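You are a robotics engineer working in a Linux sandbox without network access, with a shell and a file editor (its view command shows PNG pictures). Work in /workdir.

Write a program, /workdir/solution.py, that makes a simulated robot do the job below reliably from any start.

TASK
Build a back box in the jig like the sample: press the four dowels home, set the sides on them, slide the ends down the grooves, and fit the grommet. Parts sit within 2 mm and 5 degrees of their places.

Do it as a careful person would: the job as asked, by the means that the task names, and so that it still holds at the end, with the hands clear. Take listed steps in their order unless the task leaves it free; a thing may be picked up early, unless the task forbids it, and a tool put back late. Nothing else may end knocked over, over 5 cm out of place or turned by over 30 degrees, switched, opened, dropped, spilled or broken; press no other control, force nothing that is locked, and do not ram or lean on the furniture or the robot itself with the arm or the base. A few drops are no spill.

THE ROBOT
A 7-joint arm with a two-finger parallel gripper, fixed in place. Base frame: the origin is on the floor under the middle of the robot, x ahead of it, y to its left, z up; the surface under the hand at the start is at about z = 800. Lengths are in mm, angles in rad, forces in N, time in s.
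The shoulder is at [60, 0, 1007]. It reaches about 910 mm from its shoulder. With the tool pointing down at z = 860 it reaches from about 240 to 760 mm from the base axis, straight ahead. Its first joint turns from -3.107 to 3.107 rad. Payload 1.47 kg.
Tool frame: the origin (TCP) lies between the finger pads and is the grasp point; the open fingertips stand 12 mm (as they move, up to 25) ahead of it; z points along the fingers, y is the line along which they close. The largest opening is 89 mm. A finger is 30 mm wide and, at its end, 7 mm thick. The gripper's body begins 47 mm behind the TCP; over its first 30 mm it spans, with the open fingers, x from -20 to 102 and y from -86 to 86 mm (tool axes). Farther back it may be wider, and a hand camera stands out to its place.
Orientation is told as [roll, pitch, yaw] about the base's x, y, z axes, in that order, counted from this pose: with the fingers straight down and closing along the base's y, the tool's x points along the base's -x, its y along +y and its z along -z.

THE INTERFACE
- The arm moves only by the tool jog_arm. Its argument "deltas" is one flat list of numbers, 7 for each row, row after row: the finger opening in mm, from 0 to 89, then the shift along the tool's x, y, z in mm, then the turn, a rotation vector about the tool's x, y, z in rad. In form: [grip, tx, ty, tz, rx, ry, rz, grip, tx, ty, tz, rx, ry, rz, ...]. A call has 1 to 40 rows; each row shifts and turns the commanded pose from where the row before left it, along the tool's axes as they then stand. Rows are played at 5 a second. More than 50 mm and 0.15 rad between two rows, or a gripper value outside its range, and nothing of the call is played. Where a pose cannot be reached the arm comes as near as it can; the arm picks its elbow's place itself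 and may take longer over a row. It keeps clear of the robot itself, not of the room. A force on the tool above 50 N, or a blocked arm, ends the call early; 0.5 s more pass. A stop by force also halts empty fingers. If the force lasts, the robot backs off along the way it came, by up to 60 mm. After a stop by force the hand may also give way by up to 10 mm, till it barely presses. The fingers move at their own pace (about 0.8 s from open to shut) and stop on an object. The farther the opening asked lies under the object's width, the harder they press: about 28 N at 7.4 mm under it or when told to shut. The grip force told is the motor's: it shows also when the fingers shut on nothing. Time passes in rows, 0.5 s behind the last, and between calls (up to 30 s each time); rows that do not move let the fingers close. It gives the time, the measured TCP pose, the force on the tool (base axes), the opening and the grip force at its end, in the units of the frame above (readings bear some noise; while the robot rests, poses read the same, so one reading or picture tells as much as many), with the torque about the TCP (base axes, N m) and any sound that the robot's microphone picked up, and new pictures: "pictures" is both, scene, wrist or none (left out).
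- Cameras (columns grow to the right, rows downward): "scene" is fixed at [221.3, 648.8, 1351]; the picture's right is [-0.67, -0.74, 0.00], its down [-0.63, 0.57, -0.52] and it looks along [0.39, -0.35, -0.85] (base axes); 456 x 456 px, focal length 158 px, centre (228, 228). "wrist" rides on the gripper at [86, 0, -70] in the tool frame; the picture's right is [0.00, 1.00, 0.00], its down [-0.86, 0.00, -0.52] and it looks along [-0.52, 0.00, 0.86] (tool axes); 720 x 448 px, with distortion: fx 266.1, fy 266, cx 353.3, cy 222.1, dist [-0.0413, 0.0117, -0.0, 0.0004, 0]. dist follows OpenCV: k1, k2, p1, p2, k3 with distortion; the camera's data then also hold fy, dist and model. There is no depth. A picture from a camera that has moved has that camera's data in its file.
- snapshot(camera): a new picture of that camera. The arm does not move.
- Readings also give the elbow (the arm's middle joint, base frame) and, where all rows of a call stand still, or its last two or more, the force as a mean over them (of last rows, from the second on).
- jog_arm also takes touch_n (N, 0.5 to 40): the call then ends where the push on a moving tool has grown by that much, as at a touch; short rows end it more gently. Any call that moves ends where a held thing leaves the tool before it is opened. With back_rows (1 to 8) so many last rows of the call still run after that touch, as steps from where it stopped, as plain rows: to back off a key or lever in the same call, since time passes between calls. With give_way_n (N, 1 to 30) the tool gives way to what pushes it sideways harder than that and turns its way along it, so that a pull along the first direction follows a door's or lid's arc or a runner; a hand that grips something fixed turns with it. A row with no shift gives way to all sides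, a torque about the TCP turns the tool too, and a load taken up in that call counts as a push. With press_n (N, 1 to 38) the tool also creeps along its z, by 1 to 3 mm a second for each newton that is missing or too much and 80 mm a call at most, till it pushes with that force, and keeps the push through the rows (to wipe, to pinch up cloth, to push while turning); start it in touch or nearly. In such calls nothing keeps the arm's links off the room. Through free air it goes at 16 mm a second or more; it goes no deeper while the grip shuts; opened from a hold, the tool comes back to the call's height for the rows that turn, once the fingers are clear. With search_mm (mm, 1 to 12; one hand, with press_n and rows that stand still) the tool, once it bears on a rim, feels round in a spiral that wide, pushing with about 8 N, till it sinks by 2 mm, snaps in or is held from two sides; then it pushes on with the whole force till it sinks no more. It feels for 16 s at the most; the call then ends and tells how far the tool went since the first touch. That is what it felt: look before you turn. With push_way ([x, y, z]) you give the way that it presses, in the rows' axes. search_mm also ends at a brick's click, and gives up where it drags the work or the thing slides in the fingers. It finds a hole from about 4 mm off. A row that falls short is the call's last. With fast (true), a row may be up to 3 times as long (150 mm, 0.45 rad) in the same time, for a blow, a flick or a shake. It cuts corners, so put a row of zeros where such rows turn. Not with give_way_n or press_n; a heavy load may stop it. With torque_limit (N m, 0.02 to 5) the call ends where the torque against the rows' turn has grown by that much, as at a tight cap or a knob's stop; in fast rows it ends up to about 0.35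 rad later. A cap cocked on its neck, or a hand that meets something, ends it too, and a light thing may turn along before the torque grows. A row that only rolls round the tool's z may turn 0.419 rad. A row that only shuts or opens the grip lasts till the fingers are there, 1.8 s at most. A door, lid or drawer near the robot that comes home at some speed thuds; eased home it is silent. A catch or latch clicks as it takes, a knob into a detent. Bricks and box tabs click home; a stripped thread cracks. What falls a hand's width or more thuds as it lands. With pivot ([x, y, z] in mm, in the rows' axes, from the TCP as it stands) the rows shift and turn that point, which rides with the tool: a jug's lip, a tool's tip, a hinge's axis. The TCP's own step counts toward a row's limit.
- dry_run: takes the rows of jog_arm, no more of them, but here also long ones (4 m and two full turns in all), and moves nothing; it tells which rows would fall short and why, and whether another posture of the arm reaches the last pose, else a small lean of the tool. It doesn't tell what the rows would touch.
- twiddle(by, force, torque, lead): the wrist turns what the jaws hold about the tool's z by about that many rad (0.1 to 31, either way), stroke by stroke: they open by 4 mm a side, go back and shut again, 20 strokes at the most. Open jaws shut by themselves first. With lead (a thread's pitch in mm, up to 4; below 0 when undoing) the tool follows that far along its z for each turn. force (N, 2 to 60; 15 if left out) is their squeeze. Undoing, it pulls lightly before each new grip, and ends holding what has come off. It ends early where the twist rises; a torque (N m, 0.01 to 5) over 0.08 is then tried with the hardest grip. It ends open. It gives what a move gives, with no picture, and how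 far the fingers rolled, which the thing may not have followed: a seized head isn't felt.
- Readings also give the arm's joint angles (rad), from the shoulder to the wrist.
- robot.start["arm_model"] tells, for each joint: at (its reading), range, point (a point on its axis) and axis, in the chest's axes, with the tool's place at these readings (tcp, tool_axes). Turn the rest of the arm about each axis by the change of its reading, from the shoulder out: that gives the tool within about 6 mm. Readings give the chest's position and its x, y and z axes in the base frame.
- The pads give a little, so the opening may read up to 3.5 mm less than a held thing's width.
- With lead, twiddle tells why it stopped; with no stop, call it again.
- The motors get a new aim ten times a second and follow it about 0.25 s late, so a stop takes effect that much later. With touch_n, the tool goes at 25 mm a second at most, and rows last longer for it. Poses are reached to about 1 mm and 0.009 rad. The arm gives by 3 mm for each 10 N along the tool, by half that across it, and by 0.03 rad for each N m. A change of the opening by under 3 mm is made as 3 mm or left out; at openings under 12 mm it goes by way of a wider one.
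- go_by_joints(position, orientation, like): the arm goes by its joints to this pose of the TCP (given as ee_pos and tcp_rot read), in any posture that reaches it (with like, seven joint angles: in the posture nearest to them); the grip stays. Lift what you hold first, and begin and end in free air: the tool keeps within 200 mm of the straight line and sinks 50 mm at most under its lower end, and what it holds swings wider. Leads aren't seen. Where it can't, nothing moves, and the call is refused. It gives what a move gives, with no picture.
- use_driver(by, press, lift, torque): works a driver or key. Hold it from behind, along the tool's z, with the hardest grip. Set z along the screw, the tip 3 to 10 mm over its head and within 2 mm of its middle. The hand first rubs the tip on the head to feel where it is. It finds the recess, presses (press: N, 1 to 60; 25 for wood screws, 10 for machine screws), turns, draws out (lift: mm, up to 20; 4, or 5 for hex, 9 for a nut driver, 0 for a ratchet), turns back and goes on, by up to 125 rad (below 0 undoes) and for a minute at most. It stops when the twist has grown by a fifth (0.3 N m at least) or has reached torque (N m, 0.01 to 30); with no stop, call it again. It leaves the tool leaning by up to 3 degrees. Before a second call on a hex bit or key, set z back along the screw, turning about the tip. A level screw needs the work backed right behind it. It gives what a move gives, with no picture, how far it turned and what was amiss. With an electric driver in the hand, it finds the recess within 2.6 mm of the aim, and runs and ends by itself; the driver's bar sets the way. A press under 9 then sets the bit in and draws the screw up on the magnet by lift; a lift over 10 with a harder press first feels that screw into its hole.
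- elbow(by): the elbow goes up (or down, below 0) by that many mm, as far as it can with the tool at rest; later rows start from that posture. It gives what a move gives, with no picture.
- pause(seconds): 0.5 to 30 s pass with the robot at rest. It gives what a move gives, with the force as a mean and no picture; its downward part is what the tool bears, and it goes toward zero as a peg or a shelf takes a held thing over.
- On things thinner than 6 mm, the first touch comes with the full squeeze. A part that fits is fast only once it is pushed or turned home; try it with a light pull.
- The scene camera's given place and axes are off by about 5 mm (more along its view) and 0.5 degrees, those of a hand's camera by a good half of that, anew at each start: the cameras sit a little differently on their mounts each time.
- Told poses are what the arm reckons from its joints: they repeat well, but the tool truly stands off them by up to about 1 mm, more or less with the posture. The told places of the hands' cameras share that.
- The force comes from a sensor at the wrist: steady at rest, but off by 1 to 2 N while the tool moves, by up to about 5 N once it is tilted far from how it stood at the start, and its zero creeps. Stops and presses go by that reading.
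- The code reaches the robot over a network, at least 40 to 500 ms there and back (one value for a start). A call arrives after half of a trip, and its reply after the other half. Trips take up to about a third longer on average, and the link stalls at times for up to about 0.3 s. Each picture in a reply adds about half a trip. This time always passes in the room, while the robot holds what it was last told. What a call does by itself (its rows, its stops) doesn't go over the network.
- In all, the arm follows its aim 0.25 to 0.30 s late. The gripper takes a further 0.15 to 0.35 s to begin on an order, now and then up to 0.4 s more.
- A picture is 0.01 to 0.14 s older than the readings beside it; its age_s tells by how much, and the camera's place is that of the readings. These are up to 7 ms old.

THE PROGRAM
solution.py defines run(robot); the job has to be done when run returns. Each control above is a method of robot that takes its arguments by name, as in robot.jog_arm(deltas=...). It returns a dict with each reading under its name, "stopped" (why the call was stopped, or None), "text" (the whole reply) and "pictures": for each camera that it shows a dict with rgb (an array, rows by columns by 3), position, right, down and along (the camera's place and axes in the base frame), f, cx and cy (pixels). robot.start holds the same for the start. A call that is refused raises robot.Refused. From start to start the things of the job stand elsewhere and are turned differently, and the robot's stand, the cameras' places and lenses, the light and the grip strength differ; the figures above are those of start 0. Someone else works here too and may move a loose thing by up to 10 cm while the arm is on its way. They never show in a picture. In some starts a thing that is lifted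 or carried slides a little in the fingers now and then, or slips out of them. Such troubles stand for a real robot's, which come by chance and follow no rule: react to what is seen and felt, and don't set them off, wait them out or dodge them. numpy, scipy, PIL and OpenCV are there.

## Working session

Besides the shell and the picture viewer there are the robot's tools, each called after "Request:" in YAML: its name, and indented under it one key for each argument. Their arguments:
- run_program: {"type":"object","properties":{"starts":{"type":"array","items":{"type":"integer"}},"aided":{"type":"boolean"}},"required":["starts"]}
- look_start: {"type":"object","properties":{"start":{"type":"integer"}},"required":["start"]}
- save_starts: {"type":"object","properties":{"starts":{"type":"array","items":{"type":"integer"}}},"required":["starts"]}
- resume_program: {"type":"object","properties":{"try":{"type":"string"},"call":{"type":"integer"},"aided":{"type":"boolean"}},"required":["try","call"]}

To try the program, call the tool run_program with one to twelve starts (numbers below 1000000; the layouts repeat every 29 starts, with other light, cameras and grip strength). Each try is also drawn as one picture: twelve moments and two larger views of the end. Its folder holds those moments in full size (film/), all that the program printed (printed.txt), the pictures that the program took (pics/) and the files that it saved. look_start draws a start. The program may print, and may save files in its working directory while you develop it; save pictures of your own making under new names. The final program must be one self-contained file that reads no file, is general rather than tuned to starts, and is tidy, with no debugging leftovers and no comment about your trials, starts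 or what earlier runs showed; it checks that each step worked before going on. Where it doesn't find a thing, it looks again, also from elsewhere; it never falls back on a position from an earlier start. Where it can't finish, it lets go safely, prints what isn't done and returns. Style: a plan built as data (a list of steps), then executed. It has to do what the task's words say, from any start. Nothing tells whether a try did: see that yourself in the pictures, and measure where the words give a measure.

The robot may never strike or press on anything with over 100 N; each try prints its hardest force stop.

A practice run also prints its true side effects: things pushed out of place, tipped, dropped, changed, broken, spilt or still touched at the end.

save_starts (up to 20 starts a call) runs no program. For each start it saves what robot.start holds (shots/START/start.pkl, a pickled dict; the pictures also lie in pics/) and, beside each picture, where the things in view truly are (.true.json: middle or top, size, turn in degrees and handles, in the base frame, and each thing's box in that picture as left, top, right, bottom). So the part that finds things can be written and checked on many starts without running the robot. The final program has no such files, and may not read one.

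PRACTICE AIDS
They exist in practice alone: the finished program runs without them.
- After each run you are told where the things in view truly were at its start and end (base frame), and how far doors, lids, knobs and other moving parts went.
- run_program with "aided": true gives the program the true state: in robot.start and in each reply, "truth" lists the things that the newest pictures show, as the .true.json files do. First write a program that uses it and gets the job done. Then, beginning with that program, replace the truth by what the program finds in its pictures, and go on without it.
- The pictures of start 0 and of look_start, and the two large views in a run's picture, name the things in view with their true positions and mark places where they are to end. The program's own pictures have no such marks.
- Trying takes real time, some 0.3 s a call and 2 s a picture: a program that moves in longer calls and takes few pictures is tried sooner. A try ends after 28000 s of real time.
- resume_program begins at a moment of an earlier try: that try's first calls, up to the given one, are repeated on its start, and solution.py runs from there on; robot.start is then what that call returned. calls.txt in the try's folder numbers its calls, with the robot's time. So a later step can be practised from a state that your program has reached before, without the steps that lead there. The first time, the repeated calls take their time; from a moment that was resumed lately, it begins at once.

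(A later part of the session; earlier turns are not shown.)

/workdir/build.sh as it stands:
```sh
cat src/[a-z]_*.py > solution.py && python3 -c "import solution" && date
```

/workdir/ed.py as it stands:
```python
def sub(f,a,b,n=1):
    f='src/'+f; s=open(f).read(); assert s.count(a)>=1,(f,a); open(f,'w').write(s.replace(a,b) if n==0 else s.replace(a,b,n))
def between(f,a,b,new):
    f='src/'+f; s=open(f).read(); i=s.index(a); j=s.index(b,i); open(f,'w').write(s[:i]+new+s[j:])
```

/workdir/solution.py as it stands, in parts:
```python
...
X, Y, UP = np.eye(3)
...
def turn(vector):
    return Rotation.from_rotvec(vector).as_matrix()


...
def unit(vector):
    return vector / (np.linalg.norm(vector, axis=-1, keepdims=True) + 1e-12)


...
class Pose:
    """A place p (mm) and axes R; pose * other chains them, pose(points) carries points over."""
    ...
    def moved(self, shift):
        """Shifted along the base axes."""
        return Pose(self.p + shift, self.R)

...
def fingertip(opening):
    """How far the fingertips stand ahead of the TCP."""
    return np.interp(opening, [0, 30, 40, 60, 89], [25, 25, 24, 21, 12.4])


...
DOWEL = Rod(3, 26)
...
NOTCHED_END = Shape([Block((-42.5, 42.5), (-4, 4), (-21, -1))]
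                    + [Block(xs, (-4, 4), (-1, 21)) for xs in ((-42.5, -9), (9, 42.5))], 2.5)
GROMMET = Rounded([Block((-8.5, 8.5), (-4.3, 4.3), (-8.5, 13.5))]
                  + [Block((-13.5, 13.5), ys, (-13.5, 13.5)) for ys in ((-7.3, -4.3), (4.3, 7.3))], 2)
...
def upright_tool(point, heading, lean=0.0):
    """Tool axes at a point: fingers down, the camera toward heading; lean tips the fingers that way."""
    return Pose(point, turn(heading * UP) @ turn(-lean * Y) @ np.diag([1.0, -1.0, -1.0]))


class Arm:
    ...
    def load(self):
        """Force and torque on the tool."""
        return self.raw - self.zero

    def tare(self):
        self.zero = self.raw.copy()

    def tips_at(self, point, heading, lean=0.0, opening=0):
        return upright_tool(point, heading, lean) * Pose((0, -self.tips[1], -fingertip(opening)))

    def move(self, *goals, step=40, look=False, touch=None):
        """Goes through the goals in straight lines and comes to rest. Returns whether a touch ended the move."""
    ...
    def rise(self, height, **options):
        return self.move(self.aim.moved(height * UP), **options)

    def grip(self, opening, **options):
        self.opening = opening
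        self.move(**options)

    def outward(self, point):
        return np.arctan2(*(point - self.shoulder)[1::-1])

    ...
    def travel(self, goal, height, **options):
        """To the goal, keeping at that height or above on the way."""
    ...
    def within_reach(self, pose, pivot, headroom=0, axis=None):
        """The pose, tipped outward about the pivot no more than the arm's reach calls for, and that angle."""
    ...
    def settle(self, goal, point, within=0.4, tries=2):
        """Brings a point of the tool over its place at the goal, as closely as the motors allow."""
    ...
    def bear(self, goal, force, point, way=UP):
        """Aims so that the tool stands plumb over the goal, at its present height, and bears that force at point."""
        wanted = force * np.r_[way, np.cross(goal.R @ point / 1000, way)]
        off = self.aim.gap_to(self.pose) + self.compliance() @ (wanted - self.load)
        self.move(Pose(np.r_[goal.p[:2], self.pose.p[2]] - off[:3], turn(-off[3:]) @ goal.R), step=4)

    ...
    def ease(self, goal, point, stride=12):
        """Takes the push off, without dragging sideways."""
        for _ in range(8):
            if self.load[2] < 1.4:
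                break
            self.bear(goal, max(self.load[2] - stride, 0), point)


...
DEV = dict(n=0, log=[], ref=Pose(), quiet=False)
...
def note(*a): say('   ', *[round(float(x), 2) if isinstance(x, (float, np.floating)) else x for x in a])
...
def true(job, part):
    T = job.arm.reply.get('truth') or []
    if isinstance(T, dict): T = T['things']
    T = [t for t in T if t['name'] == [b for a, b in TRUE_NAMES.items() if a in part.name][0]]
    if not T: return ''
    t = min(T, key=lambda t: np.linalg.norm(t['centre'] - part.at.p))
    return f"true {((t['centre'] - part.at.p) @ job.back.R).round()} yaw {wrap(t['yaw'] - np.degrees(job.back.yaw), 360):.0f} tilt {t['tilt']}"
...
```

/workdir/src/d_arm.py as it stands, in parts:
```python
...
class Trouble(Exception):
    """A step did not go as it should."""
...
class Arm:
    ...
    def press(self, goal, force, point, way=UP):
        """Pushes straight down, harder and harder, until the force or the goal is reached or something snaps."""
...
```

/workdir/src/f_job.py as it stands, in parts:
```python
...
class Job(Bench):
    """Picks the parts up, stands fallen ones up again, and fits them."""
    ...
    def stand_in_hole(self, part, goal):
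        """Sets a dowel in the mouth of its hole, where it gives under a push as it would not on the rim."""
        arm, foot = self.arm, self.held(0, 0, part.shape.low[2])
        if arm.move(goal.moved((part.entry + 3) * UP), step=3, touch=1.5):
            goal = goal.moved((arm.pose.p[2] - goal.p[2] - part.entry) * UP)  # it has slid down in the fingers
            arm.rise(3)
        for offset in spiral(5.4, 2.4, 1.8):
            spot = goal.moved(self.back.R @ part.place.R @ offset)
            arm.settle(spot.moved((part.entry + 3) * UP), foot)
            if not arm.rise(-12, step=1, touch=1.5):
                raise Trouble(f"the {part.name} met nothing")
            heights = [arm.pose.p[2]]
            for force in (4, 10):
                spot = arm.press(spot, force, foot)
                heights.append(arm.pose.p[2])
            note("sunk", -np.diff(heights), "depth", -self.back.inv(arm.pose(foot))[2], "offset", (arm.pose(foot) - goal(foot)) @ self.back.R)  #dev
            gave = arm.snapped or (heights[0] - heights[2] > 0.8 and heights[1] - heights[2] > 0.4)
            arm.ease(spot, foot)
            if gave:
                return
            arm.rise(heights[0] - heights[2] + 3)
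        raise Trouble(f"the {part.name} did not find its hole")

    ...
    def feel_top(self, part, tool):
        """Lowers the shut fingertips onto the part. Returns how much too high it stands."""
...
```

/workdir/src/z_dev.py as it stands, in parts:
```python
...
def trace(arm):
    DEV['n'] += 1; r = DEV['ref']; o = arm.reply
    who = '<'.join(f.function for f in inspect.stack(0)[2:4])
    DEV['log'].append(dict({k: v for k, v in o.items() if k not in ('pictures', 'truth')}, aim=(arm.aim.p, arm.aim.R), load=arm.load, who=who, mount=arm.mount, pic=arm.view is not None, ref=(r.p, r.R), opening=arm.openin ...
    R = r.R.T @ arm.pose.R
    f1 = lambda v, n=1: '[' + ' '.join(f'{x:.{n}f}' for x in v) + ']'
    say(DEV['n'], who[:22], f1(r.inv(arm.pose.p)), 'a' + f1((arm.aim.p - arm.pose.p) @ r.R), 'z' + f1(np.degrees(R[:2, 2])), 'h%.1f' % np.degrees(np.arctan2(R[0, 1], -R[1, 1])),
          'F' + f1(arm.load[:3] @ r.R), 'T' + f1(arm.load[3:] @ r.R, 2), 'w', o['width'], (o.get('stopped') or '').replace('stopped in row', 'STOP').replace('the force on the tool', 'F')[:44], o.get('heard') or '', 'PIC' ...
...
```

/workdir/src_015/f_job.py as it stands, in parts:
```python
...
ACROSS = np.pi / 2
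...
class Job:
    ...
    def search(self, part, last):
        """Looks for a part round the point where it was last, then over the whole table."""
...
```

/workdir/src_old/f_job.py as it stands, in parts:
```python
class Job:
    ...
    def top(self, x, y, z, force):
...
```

```bash
cd /workdir && cp -r src src_017 && python3 - <<'E'
from ed import *
sub('f_job.py','''            heights = [arm.pose.p[2]]
''','''            plumb, heights = arm.pose, [arm.pose.p[2]]
''')
sub('f_job.py','''            if gave:
                return
''','''            if gave:
                arm.settle(arm.aim.moved((plumb(foot) - arm.aim(foot)) * [1, 1, 0]), foot, tries=3)
                return
''')
E
cat > exp_tail.py <<'E'

DROPS = lambda rng: []
ATTEMPTS = 1
PLAN = PLAN[:1] + PLAN[2:6]
def press_home(self, part):
    arm = self.arm; top = self.back(part.place(0, 0, 13)); B = (int(part.name[-1]) + DEV.setdefault('odd', int(DEV['rng'].integers(2)))) % 2
    out = turn(arm.outward(top) * UP) @ X
    if B:
        point = np.array([0, 47.3 + arm.tips[1], fingertip(89)])
        tool, lean = arm.within_reach(upright_tool(top, arm.outward(top) + ACROSS) * Pose(-point), top, 20)
        arm.rise(15); arm.opening = 89; arm.travel(tool.moved(30 * UP), arm.aim.p[2] - 10, look=True)
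    else:
        point = arm.tips
        tool, lean = arm.within_reach(arm.tips_at(top, self.ahead, 0.16), top, 20); lean += 0.16
        arm.grip(0); arm.travel(tool.moved(24 * UP), 0, look=True)
    way = UP - min(1.5 * lean, 0.12) * out
    note('MODE', 'AB'[B], lean, true(self, part))
    arm.settle(tool.moved(14 * UP), point, within=0.5, tries=2); arm.tare()
    arm.rise(-18, step=1, touch=1.5)
    first = arm.pose(point); spot = tool.moved((first - top) * [1, 1, 0])
    def step(goal, force):
        arm.bear(goal, force, point, way); heard = arm.snapped; F = arm.load[:3] @ self.back.R
        arm.move(look=True)
        note('PRESS %.0f r%.0f,%.0f d%.1f,%.1f,%.1f' % (F[2], *(100 * F[:2] / max(F[2], 1)), *((arm.pose(point) - (*first[:2], top[2])) @ self.back.R)), 't' + true(self, part).split(' ')[-1] + '*' * heard)
        return heard or arm.snapped or arm.pose(point)[2] < top[2] + 0.5
    try:
        done = False
        while not done and arm.load[2] < 30.5:
            done = step(spot, min(max(arm.load[2], 0) + 5, 33))
        for s in (Y, -Y, X, -X):
            done = done or step(spot.moved(1.5 * self.back.R @ s), 32)
        arm.ease(spot, point, 12)
    except Trouble as t:
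        note('PRESS', str(t)[:70]); arm.move()
    arm.rise(25, step=6); part.at, part.done = self.back * part.place, True
Job.press_home = press_home
E
sh build.sh; cat exp_tail.py >> solution.py; python3 -c "import solution"
```

```text
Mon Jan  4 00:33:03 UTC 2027
```

Request:
run_program:
  starts: [6,35,50,51,45,21]
  aided: true

```text
start 6: the program ran to its end; ended at 331 s after 156 calls; force stops 0; side effects: none; picture: runs/018_start6/film.png
truly, at the start (base frame, mm): grooved side middle [342.0, 620.0, 821.0], turned 43.0 degrees; grooved side middle [324.0, 657.0, 821.0], turned -139.0 degrees; plain end middle [595.0, 423.0, 825.0], turned -48.0 degrees; notched end middle [627.0, 388.0, 825.0], turned -48.0 degrees; cable grommet middle [585.0, 592.0, 813.0], turned 179.0 degrees; wooden dowel middle [362.0, 517.0, 817.0], turned -48.0 degrees; wooden dowel middle [382.0, 494.0, 817.0], turned -48.0 degrees; wooden dowel middle [402.0, 472.0, 817.0], turned -48.0 degrees; wooden dowel middle [422.0, 450.0, 817.0], turned -48.0 degrees
truly, at the end (base frame, mm): grooved side middle [342.0, 620.0, 821.0], turned 43.0 degrees; grooved side middle [324.0, 657.0, 821.0], turned -139.0 degrees; plain end middle [595.0, 423.0, 825.0], turned -48.0 degrees; notched end middle [627.0, 388.0, 825.0], turned -48.0 degrees; cable grommet middle [585.0, 592.0, 813.0], turned 179.0 degrees; wooden dowel middle [353.0, 473.0, 803.0], turned -85.0 degrees; wooden dowel middle [494.0, 492.0, 820.0], turned -51.0 degrees; plywood back middle [485.0, 567.0, 811.0], turned -48.0 degrees; four-switch carton middle [540.0, 749.0, 815.0], turned 96.0 degrees; two-socket carton middle [533.0, 807.0, 815.0], turned 96.0 degrees; three-socket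 carton middle [632.0, 753.0, 829.0], turned -86.0 degrees; sample box middle [762.0, 515.0, 826.0], turned -48.0 degrees; two-socket carton middle [411.0, 885.0, 815.0], turned -84.0 degrees; two-socket carton middle [527.0, 866.0, 815.0], turned -84.0 degrees
truly, parts that move: shipping carton lid turns from 0 (shut) to 170 (open) degrees: -0 at the start, -0 to -0 on the way, -0 at the end
Not fitted: far side, near side, plain end, notched end, grommet

start 35: the program ran to its end; ended at 355 s after 169 calls; force stops 0; side effects: none; picture: runs/018_start35/film.png
truly, at the start (base frame, mm): grooved side middle [342.0, 620.0, 821.0], turned 43.0 degrees; grooved side middle [324.0, 657.0, 821.0], turned -139.0 degrees; plain end middle [595.0, 423.0, 825.0], turned -48.0 degrees; notched end middle [627.0, 388.0, 825.0], turned -48.0 degrees; cable grommet middle [585.0, 592.0, 813.0], turned 179.0 degrees; wooden dowel middle [362.0, 517.0, 817.0], turned -48.0 degrees; wooden dowel middle [382.0, 494.0, 817.0], turned -48.0 degrees; wooden dowel middle [402.0, 472.0, 817.0], turned -48.0 degrees; wooden dowel middle [422.0, 450.0, 817.0], turned -48.0 degrees; plywood back middle [485.0, 567.0, 811.0], turned -48.0 degrees
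truly, at the end (base frame, mm): grooved side middle [342.0, 620.0, 821.0], turned 43.0 degrees; grooved side middle [324.0, 657.0, 821.0], turned -139.0 degrees; plain end middle [595.0, 423.0, 825.0], turned -48.0 degrees; notched end middle [627.0, 388.0, 825.0], turned -48.0 degrees; wooden dowel middle [411.0, 584.0, 820.0], turned -48.0 degrees; wooden dowel middle [466.0, 462.0, 803.0], turned -45.0 degrees; plywood back middle [485.0, 567.0, 811.0], turned -48.0 degrees; four-switch carton middle [540.0, 749.0, 815.0], turned 96.0 degrees; two-socket carton middle [533.0, 807.0, 815.0], turned 96.0 degrees; three-socket carton middle [632.0, 753.0, 829.0], turned -86.0 degrees; sample box middle [762.0, 515.0, 826.0], turned -48.0 degrees; two-socket carton middle [411.0, 885.0, 815.0], turned -84.0 degrees; two-socket carton middle [527.0, 866.0, 815.0], turned -84.0 degrees
truly, parts that move: shipping carton lid turns from 0 (shut) to 170 (open) degrees: -0 at the start, -0 to -0 on the way, -0 at the end
Not fitted: far side, near side, plain end, notched end, grommet

start 50: the program ran to its end; ended at 319 s after 155 calls; force stops 0; side effects: none; picture: runs/018_start50/film.png
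truly, at the start (base frame, mm): grooved side middle [218.0, 685.0, 821.0], turned -155.0 degrees; grooved side middle [325.0, 555.0, 821.0], turned 141.0 degrees; plain end middle [547.0, 448.0, 825.0], turned -43.0 degrees; notched end middle [582.0, 415.0, 825.0], turned -43.0 degrees; cable grommet middle [617.0, 332.0, 813.0], turned 70.0 degrees
truly, at the end (base frame, mm): grooved side middle [218.0, 685.0, 821.0], turned -155.0 degrees; grooved side middle [330.0, 563.0, 813.0], turned 137.0 degrees; plain end middle [547.0, 448.0, 825.0], turned -43.0 degrees; notched end middle [582.0, 415.0, 825.0], turned -43.0 degrees; cable grommet middle [617.0, 332.0, 813.0], turned 70.0 degrees; wooden dowel middle [350.0, 593.0, 820.0], turned -42.0 degrees; wooden dowel middle [400.0, 452.0, 803.0], turned 26.0 degrees; plywood back middle [425.0, 583.0, 811.0], turned -43.0 degrees; four-switch carton middle [464.0, 768.0, 815.0], turned 101.0 degrees; two-socket carton middle [453.0, 826.0, 815.0], turned 101.0 degrees; three-socket carton middle [556.0, 780.0, 829.0], turned -81.0 degrees; sample box middle [705.0, 553.0, 826.0], turned -43.0 degrees; two-socket carton middle [325.0, 894.0, 815.0], turned -79.0 degrees; two-socket carton middle [442.0, 884.0, 815.0], turned -79.0 degrees
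truly, parts that move: shipping carton lid turns from 0 (shut) to 170 (open) degrees: -0 at the start, -0 to -0 on the way, -0 at the end
Not fitted: far side, near side, plain end, notched end, grommet

start 51: the program ran to its end; ended at 301 s after 159 calls; force stops 0; side effects: none; picture: runs/018_start51/film.png
truly, at the start (base frame, mm): grooved side middle [331.0, 621.0, 821.0], turned 24.0 degrees; grooved side middle [293.0, 716.0, 821.0], turned 23.0 degrees; plain end middle [612.0, 390.0, 825.0], turned -49.0 degrees; notched end middle [644.0, 353.0, 825.0], turned -49.0 degrees; cable grommet middle [642.0, 255.0, 813.0], turned -173.0 degrees; wooden dowel middle [381.0, 489.0, 817.0], turned -49.0 degrees; wooden dowel middle [401.0, 466.0, 817.0], turned -49.0 degrees; wooden dowel middle [421.0, 443.0, 817.0], turned -49.0 degrees; wooden dowel middle [440.0, 421.0, 817.0], turned -49.0 degrees; plywood back middle [505.0, 536.0, 811.0], turned -49.0 degrees
truly, at the end (base frame, mm): grooved side middle [331.0, 621.0, 821.0], turned 24.0 degrees; grooved side middle [293.0, 716.0, 821.0], turned 23.0 degrees; plain end middle [612.0, 390.0, 825.0], turned -49.0 degrees; notched end middle [644.0, 353.0, 825.0], turned -49.0 degrees; cable grommet middle [642.0, 255.0, 813.0], turned -173.0 degrees; wooden dowel middle [432.0, 556.0, 829.0], turned -49.0 degrees; wooden dowel middle [513.0, 461.0, 820.0], turned -54.0 degrees; plywood back middle [506.0, 537.0, 811.0], turned -49.0 degrees; four-switch carton middle [565.0, 716.0, 815.0], turned 95.0 degrees; two-socket carton middle [560.0, 775.0, 815.0], turned 94.0 degrees; three-socket carton middle [657.0, 718.0, 829.0], turned -87.0 degrees; sample box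 middle [781.0, 477.0, 826.0], turned -49.0 degrees; two-socket carton middle [440.0, 856.0, 815.0], turned -85.0 degrees; two-socket carton middle [555.0, 834.0, 815.0], turned -85.0 degrees
truly, parts that move: shipping carton lid turns from 0 (shut) to 170 (open) degrees: -0 at the start, -0 to -0 on the way, -0 at the end
Not fitted: far side, near side, plain end, notched end, grommet

start 45: the program ran to its end; ended at 251 s after 112 calls; force stops 0; side effects: none; picture: runs/018_start45/film.png
truly, at the start (base frame, mm): grooved side middle [450.0, 544.0, 821.0], turned -136.0 degrees; grooved side middle [317.0, 666.0, 821.0], turned 44.0 degrees; plain end middle [685.0, 293.0, 825.0], turned -49.0 degrees; notched end middle [717.0, 257.0, 825.0], turned -49.0 degrees; cable grommet middle [697.0, 168.0, 813.0], turned 129.0 degrees; wooden dowel middle [453.0, 390.0, 817.0], turned -49.0 degrees; wooden dowel middle [473.0, 368.0, 817.0], turned -49.0 degrees; wooden dowel middle [493.0, 345.0, 817.0], turned -49.0 degrees; wooden dowel middle [513.0, 323.0, 817.0], turned -49.0 degrees
truly, at the end (base frame, mm): grooved side middle [450.0, 544.0, 821.0], turned -136.0 degrees; grooved side middle [317.0, 666.0, 821.0], turned 44.0 degrees; plain end middle [685.0, 293.0, 825.0], turned -49.0 degrees; notched end middle [717.0, 257.0, 825.0], turned -49.0 degrees; cable grommet middle [697.0, 168.0, 813.0], turned 129.0 degrees; wooden dowel middle [503.0, 457.0, 821.0], turned -51.0 degrees; wooden dowel middle [493.0, 345.0, 817.0], turned -49.0 degrees; plywood back middle [577.0, 439.0, 811.0], turned -49.0 degrees; four-switch carton middle [635.0, 619.0, 815.0], turned 95.0 degrees; two-socket carton middle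 [629.0, 678.0, 815.0], turned 95.0 degrees; three-socket carton middle [728.0, 622.0, 829.0], turned -87.0 degrees; sample box middle [853.0, 382.0, 826.0], turned -49.0 degrees; two-socket carton middle [509.0, 758.0, 815.0], turned -85.0 degrees; two-socket carton middle [625.0, 737.0, 815.0], turned -85.0 degrees
truly, parts that move: shipping carton lid turns from 0 (shut) to 170 (open) degrees: -0 at the start, -0 to -0 on the way, -0 at the end
dowel 4: the dowel 4 is not where it was
Not fitted: dowel 4, far side, near side, plain end, notched end, grommet

start 21: the program ran to its end; ended at 289 s after 147 calls; force stops 0; side effects: none; picture: runs/018_start21/film.png
truly, at the start (base frame, mm): grooved side middle [218.0, 685.0, 821.0], turned -155.0 degrees; grooved side middle [325.0, 555.0, 821.0], turned 141.0 degrees; plain end middle [547.0, 448.0, 825.0], turned -43.0 degrees; notched end middle [582.0, 415.0, 825.0], turned -43.0 degrees; cable grommet middle [617.0, 332.0, 813.0], turned 70.0 degrees; wooden dowel middle [306.0, 522.0, 817.0], turned -43.0 degrees; wooden dowel middle [328.0, 501.0, 817.0], turned -43.0 degrees; wooden dowel middle [350.0, 481.0, 817.0], turned -43.0 degrees; wooden dowel middle [372.0, 460.0, 817.0], turned -43.0 degrees
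truly, at the end (base frame, mm): grooved side middle [218.0, 685.0, 821.0], turned -155.0 degrees; grooved side middle [330.0, 562.0, 813.0], turned 138.0 degrees; plain end middle [547.0, 448.0, 825.0], turned -43.0 degrees; notched end middle [582.0, 415.0, 825.0], turned -43.0 degrees; cable grommet middle [617.0, 332.0, 813.0], turned 70.0 degrees; wooden dowel middle [349.0, 593.0, 820.0], turned -28.0 degrees; wooden dowel middle [408.0, 483.0, 803.0], turned -165.0 degrees; plywood back middle [425.0, 583.0, 811.0], turned -43.0 degrees; four-switch carton middle [464.0, 768.0, 815.0], turned 101.0 degrees; two-socket carton middle [453.0, 826.0, 815.0], turned 101.0 degrees; three-socket carton middle [556.0, 780.0, 829.0], turned -81.0 degrees; sample box middle [705.0, 553.0, 826.0], turned -43.0 degrees; two-socket carton middle [325.0, 894.0, 815.0], turned -79.0 degrees; two-socket carton middle [442.0, 884.0, 815.0], turned -79.0 degrees
truly, parts that move: shipping carton lid turns from 0 (shut) to 170 (open) degrees: -0 at the start, -0 to -0 on the way, -0 at the end
Not fitted: far side, near side, plain end, notched end, grommet
```

```bash
cd /workdir; for f in runs/018_*/trace.txt; do echo; echo -n $f | cut -c15-16; grep -E 'MODE|PRESS|TROUBLE' $f | sed -E 's/ +PRESS /|/; s/ +MODE (.) ([0-9.]+).*tilt/\n\1 \2 t/; s/-0([, ])/0\1/g' | tr -d '\r' | awk '{printf "%s", ($0=="" ? "\n" : $0)}'; done
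```

```text
21

A 0.16 t 0|4 r2,-17 d0.7,-1.3,6.8 t5|8 r5,-20 d-1.1,-0.4,6.0 t4|12 r-1,-17 d-0.3,-0.3,5.1 t3|16 r-3,-15 d-0.7,-0.6,5.1 t4|20 r-5,-12 d-1.7,-0.1,3.5 t6|25 r-3,-11 d-1.7,-0.3,3.1 t6|29 r-4,-12 d-1.6,-0.3,2.9 t6|30 r0,-7 d0.8,0.5,-0.5 t*
B 0.0 t 1|4 r-5,0 d-0.2,-0.8,6.0 t8|0 r16,-29 d0.2,-3.1,-3.1 t90
A 0.16 t 3|4 r-1,-3 d-0.5,-0.3,4.1 t2|8 r-2,-8 d0.1,1.0,4.0 t5|12 r-2,-5 d-0.9,-0.3,2.8 t3|12 r1,-7 d0.4,-1.2,-1.8 t1*
B 0.0 t 1|4 r-7,-1 d0.6,-1.4,5.5 t9|0 r-15,-19 d-0.9,-2.4,-1.8 t90
35

A 0.22 t 2|5 r12,-13 d0.0,0.0,7.0 t4|9 r10,-20 d-0.1,-0.3,6.2 t5|13 r-6,-18 d-1.0,-0.6,5.1 t7|16 r-1,-13 d-0.0,-0.7,3.9 t7|22 r1,-16 d-0.7,-0.5,3.2 t7|27 r2,-11 d-0.9,0.1,3.0 t|31 r0,-13 d-0.8,0.4,2.7 t|29 r2,-6 d0.7,1.1,-0.3 t*
B 0.0 t 0|4 r-1,-2 d0.2,-1.7,3.7 t17|3 r0,-56 d0.3,-2.4,-1.9 t37
A 0.16 t 1|5 r-5,-9 d0.1,-0.2,6.5 t2|8 r-3,-7 d0.4,-0.4,5.2 t1|12 r-4,-4 d-1.1,0.6,4.9 t2|15 r0,-9 d-0.2,-0.6,3.0 t1|19 r-2,-6 d-0.5,0.5,2.6 t2|19 r2,-7 d0.3,-0.3,-2.1 t1*
B 0.0 t 1|3 r1,-9 d-0.2,-2.1,4.4 t12|0 r15,-23 d-0.1,-2.7,-2.3 t90
45

A 0.16 t 0|4 r2,-18 d-0.3,-0.1,6.5 t3|9 r3,-16 d-0.4,0.3,6.1 t3|12 r0,-15 d-0.9,-0.1,4.8 t5|15 r-1,-12 d-0.0,-0.6,3.4 t4|21 r-1,-12 d-1.2,-0.1,3.1 t5|21 r1,-5 d0.7,-0.0,-0.5 t*
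B 0.0 t 1|4 r-4,-5 d-0.7,-2.1,3.4 t20|0 r-1,12 d-0.8,-2.0,-2.1 t90
A 0.16 t 0|4 r-6,-10 d-0.3,-0.9,6.8 t3|8 r-3,-13 d-0.7,0.4,6.4 t2|12 r-7,-13 d-0.7,-0.4,5.3 t2|15 r-4,-11 d-1.3,-0.3,3.6 t3|19 r-3,-9 d-0.5,0.2,3.2 t1|19 r-1,-4 d-0.2,-0.7,-0.4 t1*    TROUBLE the dowel 4 is not where it was
50

A 0.16 t 1|5 r-1,-20 d0.6,-1.1,7.4 t4|9 r-2,-18 d-0.7,0.3,7.3 t2|14 r0,-19 d-1.3,-1.1,6.9 t5|16 r-2,-11 d0.2,-1.3,3.7 t3|20 r0,-9 d-0.8,1.4,3.5 t|25 r-4,-7 d-1.0,-0.6,2.6 t4|26 r-1,-10 d-0.3,-0.6,-0.3 t*
B 0.0 t 1|3 r4,-17 d0.5,-2.7,2.7 t22|3 r5,-45 d0.3,-1.6,-1.4 t32
A 0.16 t 0|4 r1,-14 d0.4,-0.2,6.9 t2|9 r6,-12 d0.3,-1.0,5.8 t2|11 r2,-5 d-0.2,0.6,4.9 t2|16 r-4,-3 d-0.9,0.4,4.5 t3|19 r-5,-7 d-0.8,-0.1,3.2 t3|23 r-4,-6 d-1.2,0.6,2.8 t0|26 r-5,-5 d-1.5,-0.1,2.3 t0|28 r0,-10 d0.1,-0.3,-2.5 t0*
B 0.0 t 1|4 r1,1 d0.1,-1.7,3.7 t19|3 r12,-40 d-0.1,-1.7,-1.6 t33
51

B 0.0 t 1|3 r-12,-12 d0.3,-2.3,3.9 t16|3 r-3,-49 d0.2,-1.8,-1.0 t30
A 0.16 t 0|4 r2,-12 d-0.4,-0.8,6.4 t2|8 r3,-2 d-0.7,0.2,5.3 t2|11 r4,-3 d1.0,0.3,4.6 t5|15 r5,-2 d0.6,0.4,3.2 t4|18 r4,-1 d-0.6,0.2,2.6 t2|22 r0,-2 d-0.2,0.6,2.3 t4|24 r-1,-10 d-0.4,0.1,-0.9 t3*
B 0.0 t 1|3 r-1,-8 d0.6,-1.3,4.3 t13|3 r11,-36 d0.7,-3.0,-0.4 t30
A 0.16 t 0|5 r-7,-18 d-0.2,-1.0,7.0 t3|7 r1,-7 d0.5,0.2,5.1 t4|11 r5,-8 d0.0,-0.2,3.7 t3|14 r0,-10 d-0.1,0.1,3.0 t4|18 r3,-4 d0.5,0.4,2.4 t5|22 r0,-11 d0.5,0.4,2.2 t5|21 r-3,-8 d-1.1,-0.9,-2.6 t1*
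6/

B 0.04 t 0|4 r0,4 d0.2,-1.4,5.3 t8|1 r3,-31 d0.8,-3.0,-3.3 t90
A 0.16 t 0|4 r0,-10 d-0.1,-0.4,6.3 t4|8 r8,-11 d0.3,-0.6,6.0 t4|13 r-4,-11 d-1.2,-0.0,4.8 t5|17 r-2,-13 d-0.3,-0.2,4.6 t4|20 r-1,-12 d-0.3,-0.6,3.0 t4|24 r-2,-8 d-1.1,0.5,2.8 t4|29 r-2,-10 d-1.5,0.6,2.4 t5|33 r-4,-7 d1.3,-0.6,-2.6 t90
B 0.0 t 1|4 r-4,-3 d0.7,-2.1,4.9 t14|0 r-1,-33 d0.2,-2.6,-3.0 t90
A 0.16 t 0|5 r1,-8 d-0.6,-0.5,7.0 t2|8 r0,-9 d0.1,-0.8,5.2 t2|11 r3,-3 d0.2,0.5,4.8 t3|15 r0,-4 d0.4,0.3,3.3 t3|18 r0,-3 d-0.9,0.5,2.6 t2|18 r-3,-7 d-0.4,-1.4,-2.3 t1*
```

```bash
cd /workdir && python3 - <<'E'
import glob,re,collections
D=collections.defaultdict(list)
for f in sorted(glob.glob('runs/01[567]_*/trace.txt')):
    cur=None
    for l in open(f):
        if 'STEP' in l: name=l.split('persist')[-1].strip(); cur=[]; D[name].append(cur)
        if ' proud ' in l: cur.append(round(float(l.split()[-1]),1))
for k,v in D.items():
    if 'dowel' not in k and 'STEP' not in k: print(k,' '.join('>'.join(map(str,c)) for c in v if c))
print([c[-1] for k,v in D.items() if 'dowel' in k for c in v if c and c[-1]<3])
E
```

```text
grommet 0.1 0.1 -0.2 -0.1 0.3 -0.2 -0.1 0.0 0.3 0.1 0.1 -0.1 0.0 -0.4 -0.1
far side 0.2 -0.0 0.1 -0.0 0.7 0.1 0.7 0.9 0.3 0.1 0.6 -0.3 0.1 1.2 0.4 -0.4 -0.1 0.7 1.2
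near side 0.1 0.2 0.0 0.1 0.3 0.1 -0.1 0.1 0.4 -0.0 0.3 0.1 -0.2 -0.4 -0.3 -0.3 -0.1
plain end 0.1 0.1 0.2 0.3 0.0 0.2 0.0 0.8 0.2 -0.1 1.3>1.5>1.6>1.6>1.5>1.4>1.6>1.2 0.7 0.0 -0.6 -0.2 0.3 1.0
notched end -0.0 0.1 -0.1 0.2 0.0 0.1 -0.1 -0.1 0.0 -0.0 0.0 -0.1 -0.1 0.3 -0.3 -0.3 0.0
[-0.2, 0.0, -0.0, 0.6, 0.1, 0.0, -0.8, -0.2, 0.1, -0.6, 0.0, -1.0, -1.2, -1.0, 0.1, -0.2, -0.1, -0.4, 0.2, 0.4, -0.1, 0.2, -0.0, 0.0, 0.1, 0.1, 0.1, 0.0, 0.4, 0.0, 0.1, 0.5, -0.2, -0.1, 0.2, -0.1, 0.1, 0.2, -0.2, -0.8, -0.8, -0.9, -0.6, -0.7, 0.0, -0.2, -0.0, -0.3, 0.1, 0.2, -0.8, -1.8, -0.7, -1.2, -0.9, -0.1, 0.1, 0.1, -0.0, -0.0, 0.1, -1.2, -1.3, -0.9, -0.2, -1.4, -0.1, -0.1, -1.4, 0.2, -0.4, -0.3, -1.5, -1.1, -0.9, 0.1, 0.1, 0.0, -0.1, -0.9, -0.0, -1.0, -1.0, 0.2, -1.0, -1.5, -1.0, -0.9, -0.1, -1.0, -1.0, -0.2, -0.4, -1.3, 0.0, -0.6]
```

```bash
cd /workdir && python3 - <<'E'
from ed import *
between('d_arm.py','    def press(','    def ease(','''    def press(self, goal, force, point):
        """Pushes down, harder and harder, up to that force, and gives way sideways."""
        for _ in range(12):
            self.bear(goal, min(max(self.load[2], 0) + 5, force + 1), point)
            if np.linalg.norm(self.load[:2]) > 1.5:
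                goal = Pose((*self.pose.p[:2], goal.p[2]), goal.R)
            if self.snapped or self.load[2] > force - 1.5 or self.pose.p[2] < goal.p[2]:
                break
        return goal

''')
between('f_job.py','    def press_home(','    # ---- the steps of the plan','''    def drive_dowel(self, spot):
        """Pushes a dowel down until it snaps home. It leans like a strut, so the push keeps its top over its foot."""
        arm, lean = self.arm, spot.R[:, 2] * [1, 1, 0]
        way = UP - min(np.linalg.norm(lean), 0.09) * unit(lean)  # leaning fingertips bear on the dowel's rim
        goal, shift = spot, 0.0
        sways = [1.5 * self.back.R @ sway for sway in (Y, X, -Y, -X)]
        for _ in range(16):
            arm.bear(goal, min(max(arm.load[2], 0) + 5, 33), arm.tips, way)
            tilt = (arm.load[:3] - arm.load[2] * way) / max(arm.load[2], 12)
            if arm.snapped or arm.pose.p[2] < spot.p[2] or np.linalg.norm(tilt) > 0.17 or not sways:
                break
            shift = np.clip(shift - 8 * tilt @ unit(lean), -1.5, 1.5) * (np.linalg.norm(lean) > 0.06)
            goal = spot.moved(shift * unit(lean) + (sways.pop(0) if arm.load[2] > 30 else 0))
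        return goal

    def press_home(self, part):
        """Presses on the part's top with the shut fingertips, and feels that it then stands at its height."""
        arm = self.arm
        top = self.back(part.place(-25 * (part.shape is NOTCHED_END), 0, part.shape.high[2]))
        heading = self.ahead + ACROSS * (part.shape is GROMMET)
        tool, lean = arm.within_reach(arm.tips_at(top, heading), top, 20)
        arm.grip(0)
        arm.travel(tool.moved(np.clip(arm.aim.p[2] - tool.p[2], 12, 24) * UP), 0)
        proud = self.feel_top(part, tool)
        for force in (10, 20):
            if proud > 10:
                break
            spot = Pose((*arm.pose.p[:2], tool.p[2] - 2), tool.R)
            try:
                spot = self.drive_dowel(spot) if part.shape is DOWEL and proud > 2 else arm.press(spot, force, arm.tips)
                arm.ease(spot, arm.tips, 12 if arm.pose.p[2] > tool.p[2] + 1 else 50)
            except Trouble:
                arm.move()
            arm.rise(max(4, proud + 2 + tool.p[2] - arm.aim.p[2]), step=6)
            proud = self.feel_top(part, tool)
            if proud < 1.3 + 6 * lean:
                arm.rise(6, step=6)
                return
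        raise Trouble(f"the {part.name} stands {proud:.0f} mm too high")

''')
E
sh build.sh; cat > rec.py <<'E'
"""list each recovery episode with the true state of the part"""
import pickle,glob,sys,re,numpy as np
from solution import *
for run in sorted(glob.glob('runs/'+sys.argv[1])):
    n=0; out=[]; last=None
    for l in open(run+'/trace.txt'):
        if l[0].isdigit(): n=int(l.split()[0]); continue
        l=re.sub(r'\s+',' ',l).strip()
        if l.startswith('STEP'):
            if 'inspect' in l: break
            name=l[13:]; out=[]
        elif re.search(sys.argv[2],name):
            s=None
            if l.startswith('FOUND'):
                v=[float(x) for x in re.findall(r'-?\d+\.?\d*',l.split('[',1)[1])]; s='F(%.0f,%.0f,%.0f r%.0f p%.0f y%.0f)%.2f'%tuple(v[:7])+(' e%.0f t%.0f'%(np.linalg.norm(v[7:10]),v[-1]) if len(v)>7 else '')
            elif l.startswith('grip'): s='g%.1f'%float(l.split()[-1])
            elif l.startswith('TROUBLE'): s='!'+l[8:].replace('the '+name,'').replace('the ','').strip()[:18]
            elif l.startswith('spot'): s='spot(%.0f,%.0f y%.0f)'%tuple(np.array([float(x) for x in re.findall(r'-?\d+\.?\d*',l)])[[0,1,5]])
            elif l.startswith('UNW'): s='UNW'
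            if s and s!=last:
                last=s
                if s[0]=='!' and not out: out=[1]; print(f'\n{run[14:]} {name}:',end='')
                if out: print(f' {n}:{s}' if s[0] in 'F!' else ' '+s,end='')
E
python3 rec.py '017_*' dowel
```

```text
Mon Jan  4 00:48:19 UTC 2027

31 dowel 1: 29:!drop 56:!was not found
31 dowel 3: 148:!drop 156:F(60,-187,-13 r74 p90 y124)0.89 e2 t90 g0.2 spot(120,-115 y-15) g0.0 185:F(120,-115,-3 r1 p0 y90)0.88 e1 t180 g0.0
32 dowel 1: 28:!drop 36:F(-73,-149,-13 r-3 p90 y123)0.85 e1 t90 g9.1 39:!fingers met someth 47:F(-71,-148,-12 r1 p85 y126)0.75 e1 t90 g9.1 50:!fingers met someth 58:F(-71,-148,-13 r-0 p90 y126)0.76 e1 t90 g9.1 61:!fingers met someth
32 dowel 4: 129:!drop 153:F(53,-58,10 r0 p-0 y90)0.97 e1 t0 g0.0
33 dowel 2: 60:!drop 68:F(33,-108,-12 r-82 p-0 y85)0.87 e0 t90 g9.2 71:!fingers met someth 79:F(33,-108,-12 r-83 p-0 y85)0.84 e0 t90 g8.7 g9.2 g8.7 g9.2 84:!fingers met someth 92:F(33,-108,-12 r-82 p-0 y85)0.82 e0 t90 g9.1 g9.2 97:!fingers met someth
33 dowel 3: 106:!drop 127:F(32,-108,-13 r82 p-0 y86)0.79 e0 t90 g9.2 128:!is not where it wa 139:F(-33,-87,-13 r90 p-0 y21)0.72 e1 t90 g3.1 spot(-100,-115 y135) g0.0 168:F(32,-108,-11 r-80 p-0 y84)0.98 e1 t90 g8.4 g9.2 172:!fingers met someth 180:F(33,-108,-11 r-77 p-0 y83)0.95 e2 t90 g9.2 184:!fingers met someth
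35 dowel 1: 28:!drop 36:F(-91,-83,-12 r-0 p81 y55)0.82 e1 t90 g7.7 g7.9 41:!is not in fingers 49:F(-92,-82,-12 r0 p82 y56)0.82 e1 t90 g8.4 g8.6 54:!is not in fingers 62:F(-98,-77,-13 r-1 p90 y53)0.81 e1 t90 g9.2 65:!fingers met someth
35 dowel 2: 152:!stands 4 mm too hi 163:F(60,45,8 r-2 p2 y90)0.75 e3 t5 g0.3 224:!is not on its seat 232:F(109,136,-13 r-22 p-90 y107)0.86 e1 t90 g2.7 g2.8 237:!is not in fingers 245:F(110,141,-13 r-4 p-90 y90)0.79 e1 t90 g3.2 g3.0 250:!is not in fingers
35 dowel 3: 259:!drop 267:F(-98,-77,-12 r-1 p-82 y55)0.80 e1 t90 g9.2 268:!is not where it wa 276:F(-15,-125,1 r-0 p0 y90)0.91 e0 t0 g0.0
38 dowel 1: 28:!drop 36:F(-70,-99,-13 r-90 p0 y75)0.87 e1 t90 g0.5 spot(140,-115 y150) g0.0 65:F(140,-115,-3 r1 p0 y90)0.75 e0 t0 g0.0
38 dowel 3: 142:!drop 150:F(-46,-85,-13 r-3 p90 y103)0.71 e1 t90 g6.1 spot(120,-115 y-15) g0.0 179:F(121,-113,-3 r0 p0 y90)0.92 e1 t0 g0.0
41 dowel 2: 60:!drop 68:F(44,-57,0 r-90 p0 y91)0.62 e21 t90 g1.2 73:!is not in fingers 81:F(32,-68,-11 r-98 p0 y93)0.91 e1 t90 g7.7 82:!is not where it wa 90:F(31,-68,-11 r-82 p0 y90)0.86 e1 t90 g4.7 91:!is not where it wa
41 dowel 4: 130:!drop 138:F(-1,-124,-1 r-90 p0 y87)0.74 e1 t90 g0.2 spot(140,-95 y-30) g0.0 153:!fingers met someth 161:F(140,-95,-13 r-90 p0 y59)0.86 e1 t90 g0.2 spot(140,-95 y-30) g0.0 176:!fingers met someth 187:F(140,-94,-13 r-90 p-0 y59)0.84 e1 t90 g0.2 spot(140,-95 y-30) g0.0 202:!fingers met someth
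42 dowel 2: 61:!drop 69:F(65,-29,3 r-3 p90 y130)0.70 e1 t90 g0.2 spot(-120,-115 y180) g0.0 84:!fingers met someth 92:F(-118,-114,-13 r-0 p90 y0)0.89 e1 t90 g0.2 spot(-120,-115 y180) g0.0 107:!fingers met someth 115:F(-120,-115,-12 r-180 p81 y179)0.85 e0 t90 g0.8 spot(-120,-115 y180) g0.0 130:!fingers met someth
42 dowel 4: 170:!drop 197:F(3,-125,-4 r-7 p85 y84)0.67 e104 t1 g0.6 204:!is not in fingers 212:F(-121,-115,-13 r-179 p90 y1)0.80 e1 t90 g0.2 213:!is not where it wa 234:F(-120,-113,-9 r-177 p76 y10)0.70 e3 t90 g0.2 241:!there is no room t
43 dowel 2: 61:!drop 69:F(11,-103,-13 r-88 p0 y54)0.80 e2 t90 g9.2 72:!fingers met someth 80:F(11,-103,-12 r-90 p0 y54)0.76 e2 t90 g9.2 83:!fingers met someth 91:F(11,-103,-12 r-89 p0 y55)0.70 e2 t90 g9.2 94:!fingers met someth
43 dowel 4: 131:!drop 139:F(62,-44,13 r0 p1 y90)0.65 e1 t2 g0.0
44 dowel 1: 28:!drop 49:F(3,-125,-4 r-3 p82 y90)0.64 e13 t0 g0.6 57:!is not in fingers 59:!stopped in row 6:  83:!was not found
44 dowel 3: 126:!drop 134:F(-30,-58,-5 r83 p-0 y87)0.71 e22 t0 g9.2 135:!is not where it wa 143:F(-41,-77,-3 r-0 p0 y90)0.88 e1 t0 g0.0
45 dowel 2: 90:!drop 111:!was not found
45 dowel 4: 194:!drop 202:F(14,-92,-11 r-81 p1 y63)0.72 e2 t90 g9.2 g9.0 g9.2 209:!there is no room t
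50 dowel 1: 102:!is not on its seat 110:F(-3,101,-13 r-90 p-0 y130)0.86 e1 t90 g1.4 115:!is not in fingers 123:F(-1,104,-13 r-90 p0 y128)0.79 e1 t90 g1.5 128:!is not in fingers 139:F(1,105,-13 r-90 p-0 y126)0.85 e1 t90 g1.5 144:!is not in fingers
50 dowel 2: 153:!drop 161:F(49,-88,-12 r2 p83 y52)0.71 e1 t90 g9.2 162:!stopped in row 8:  170:F(50,-89,-12 r1 p82 y51)0.66 e1 t90 g9.2 171:!stopped in row 9:  198:!was not found
50 dowel 3: 207:!drop 234:!was not found 242:F(-74,-68,-8 r68 p1 y102)0.64 e5 t90 g9.2 246:!fingers met someth 273:!was not found
51 dowel 1: 28:!drop 49:F(-52,-60,10 r-1 p-0 y90)0.81 e1 t0 g0.3 84:!is not on its seat 108:F(83,59,-3 r86 p0 y89)0.62 e162 t147 g1.8 g2.2 113:!is not in fingers 140:!was not found
51 dowel 3: 224:!stopped in row 5:  232:F(-15,-125,2 r1 p0 y90)0.96 e0 t0 g0.0
51 dowel 4: 271:!drop 279:F(17,-119,9 r-0 p-0 y90)0.88 e1 t0 g0.0
```

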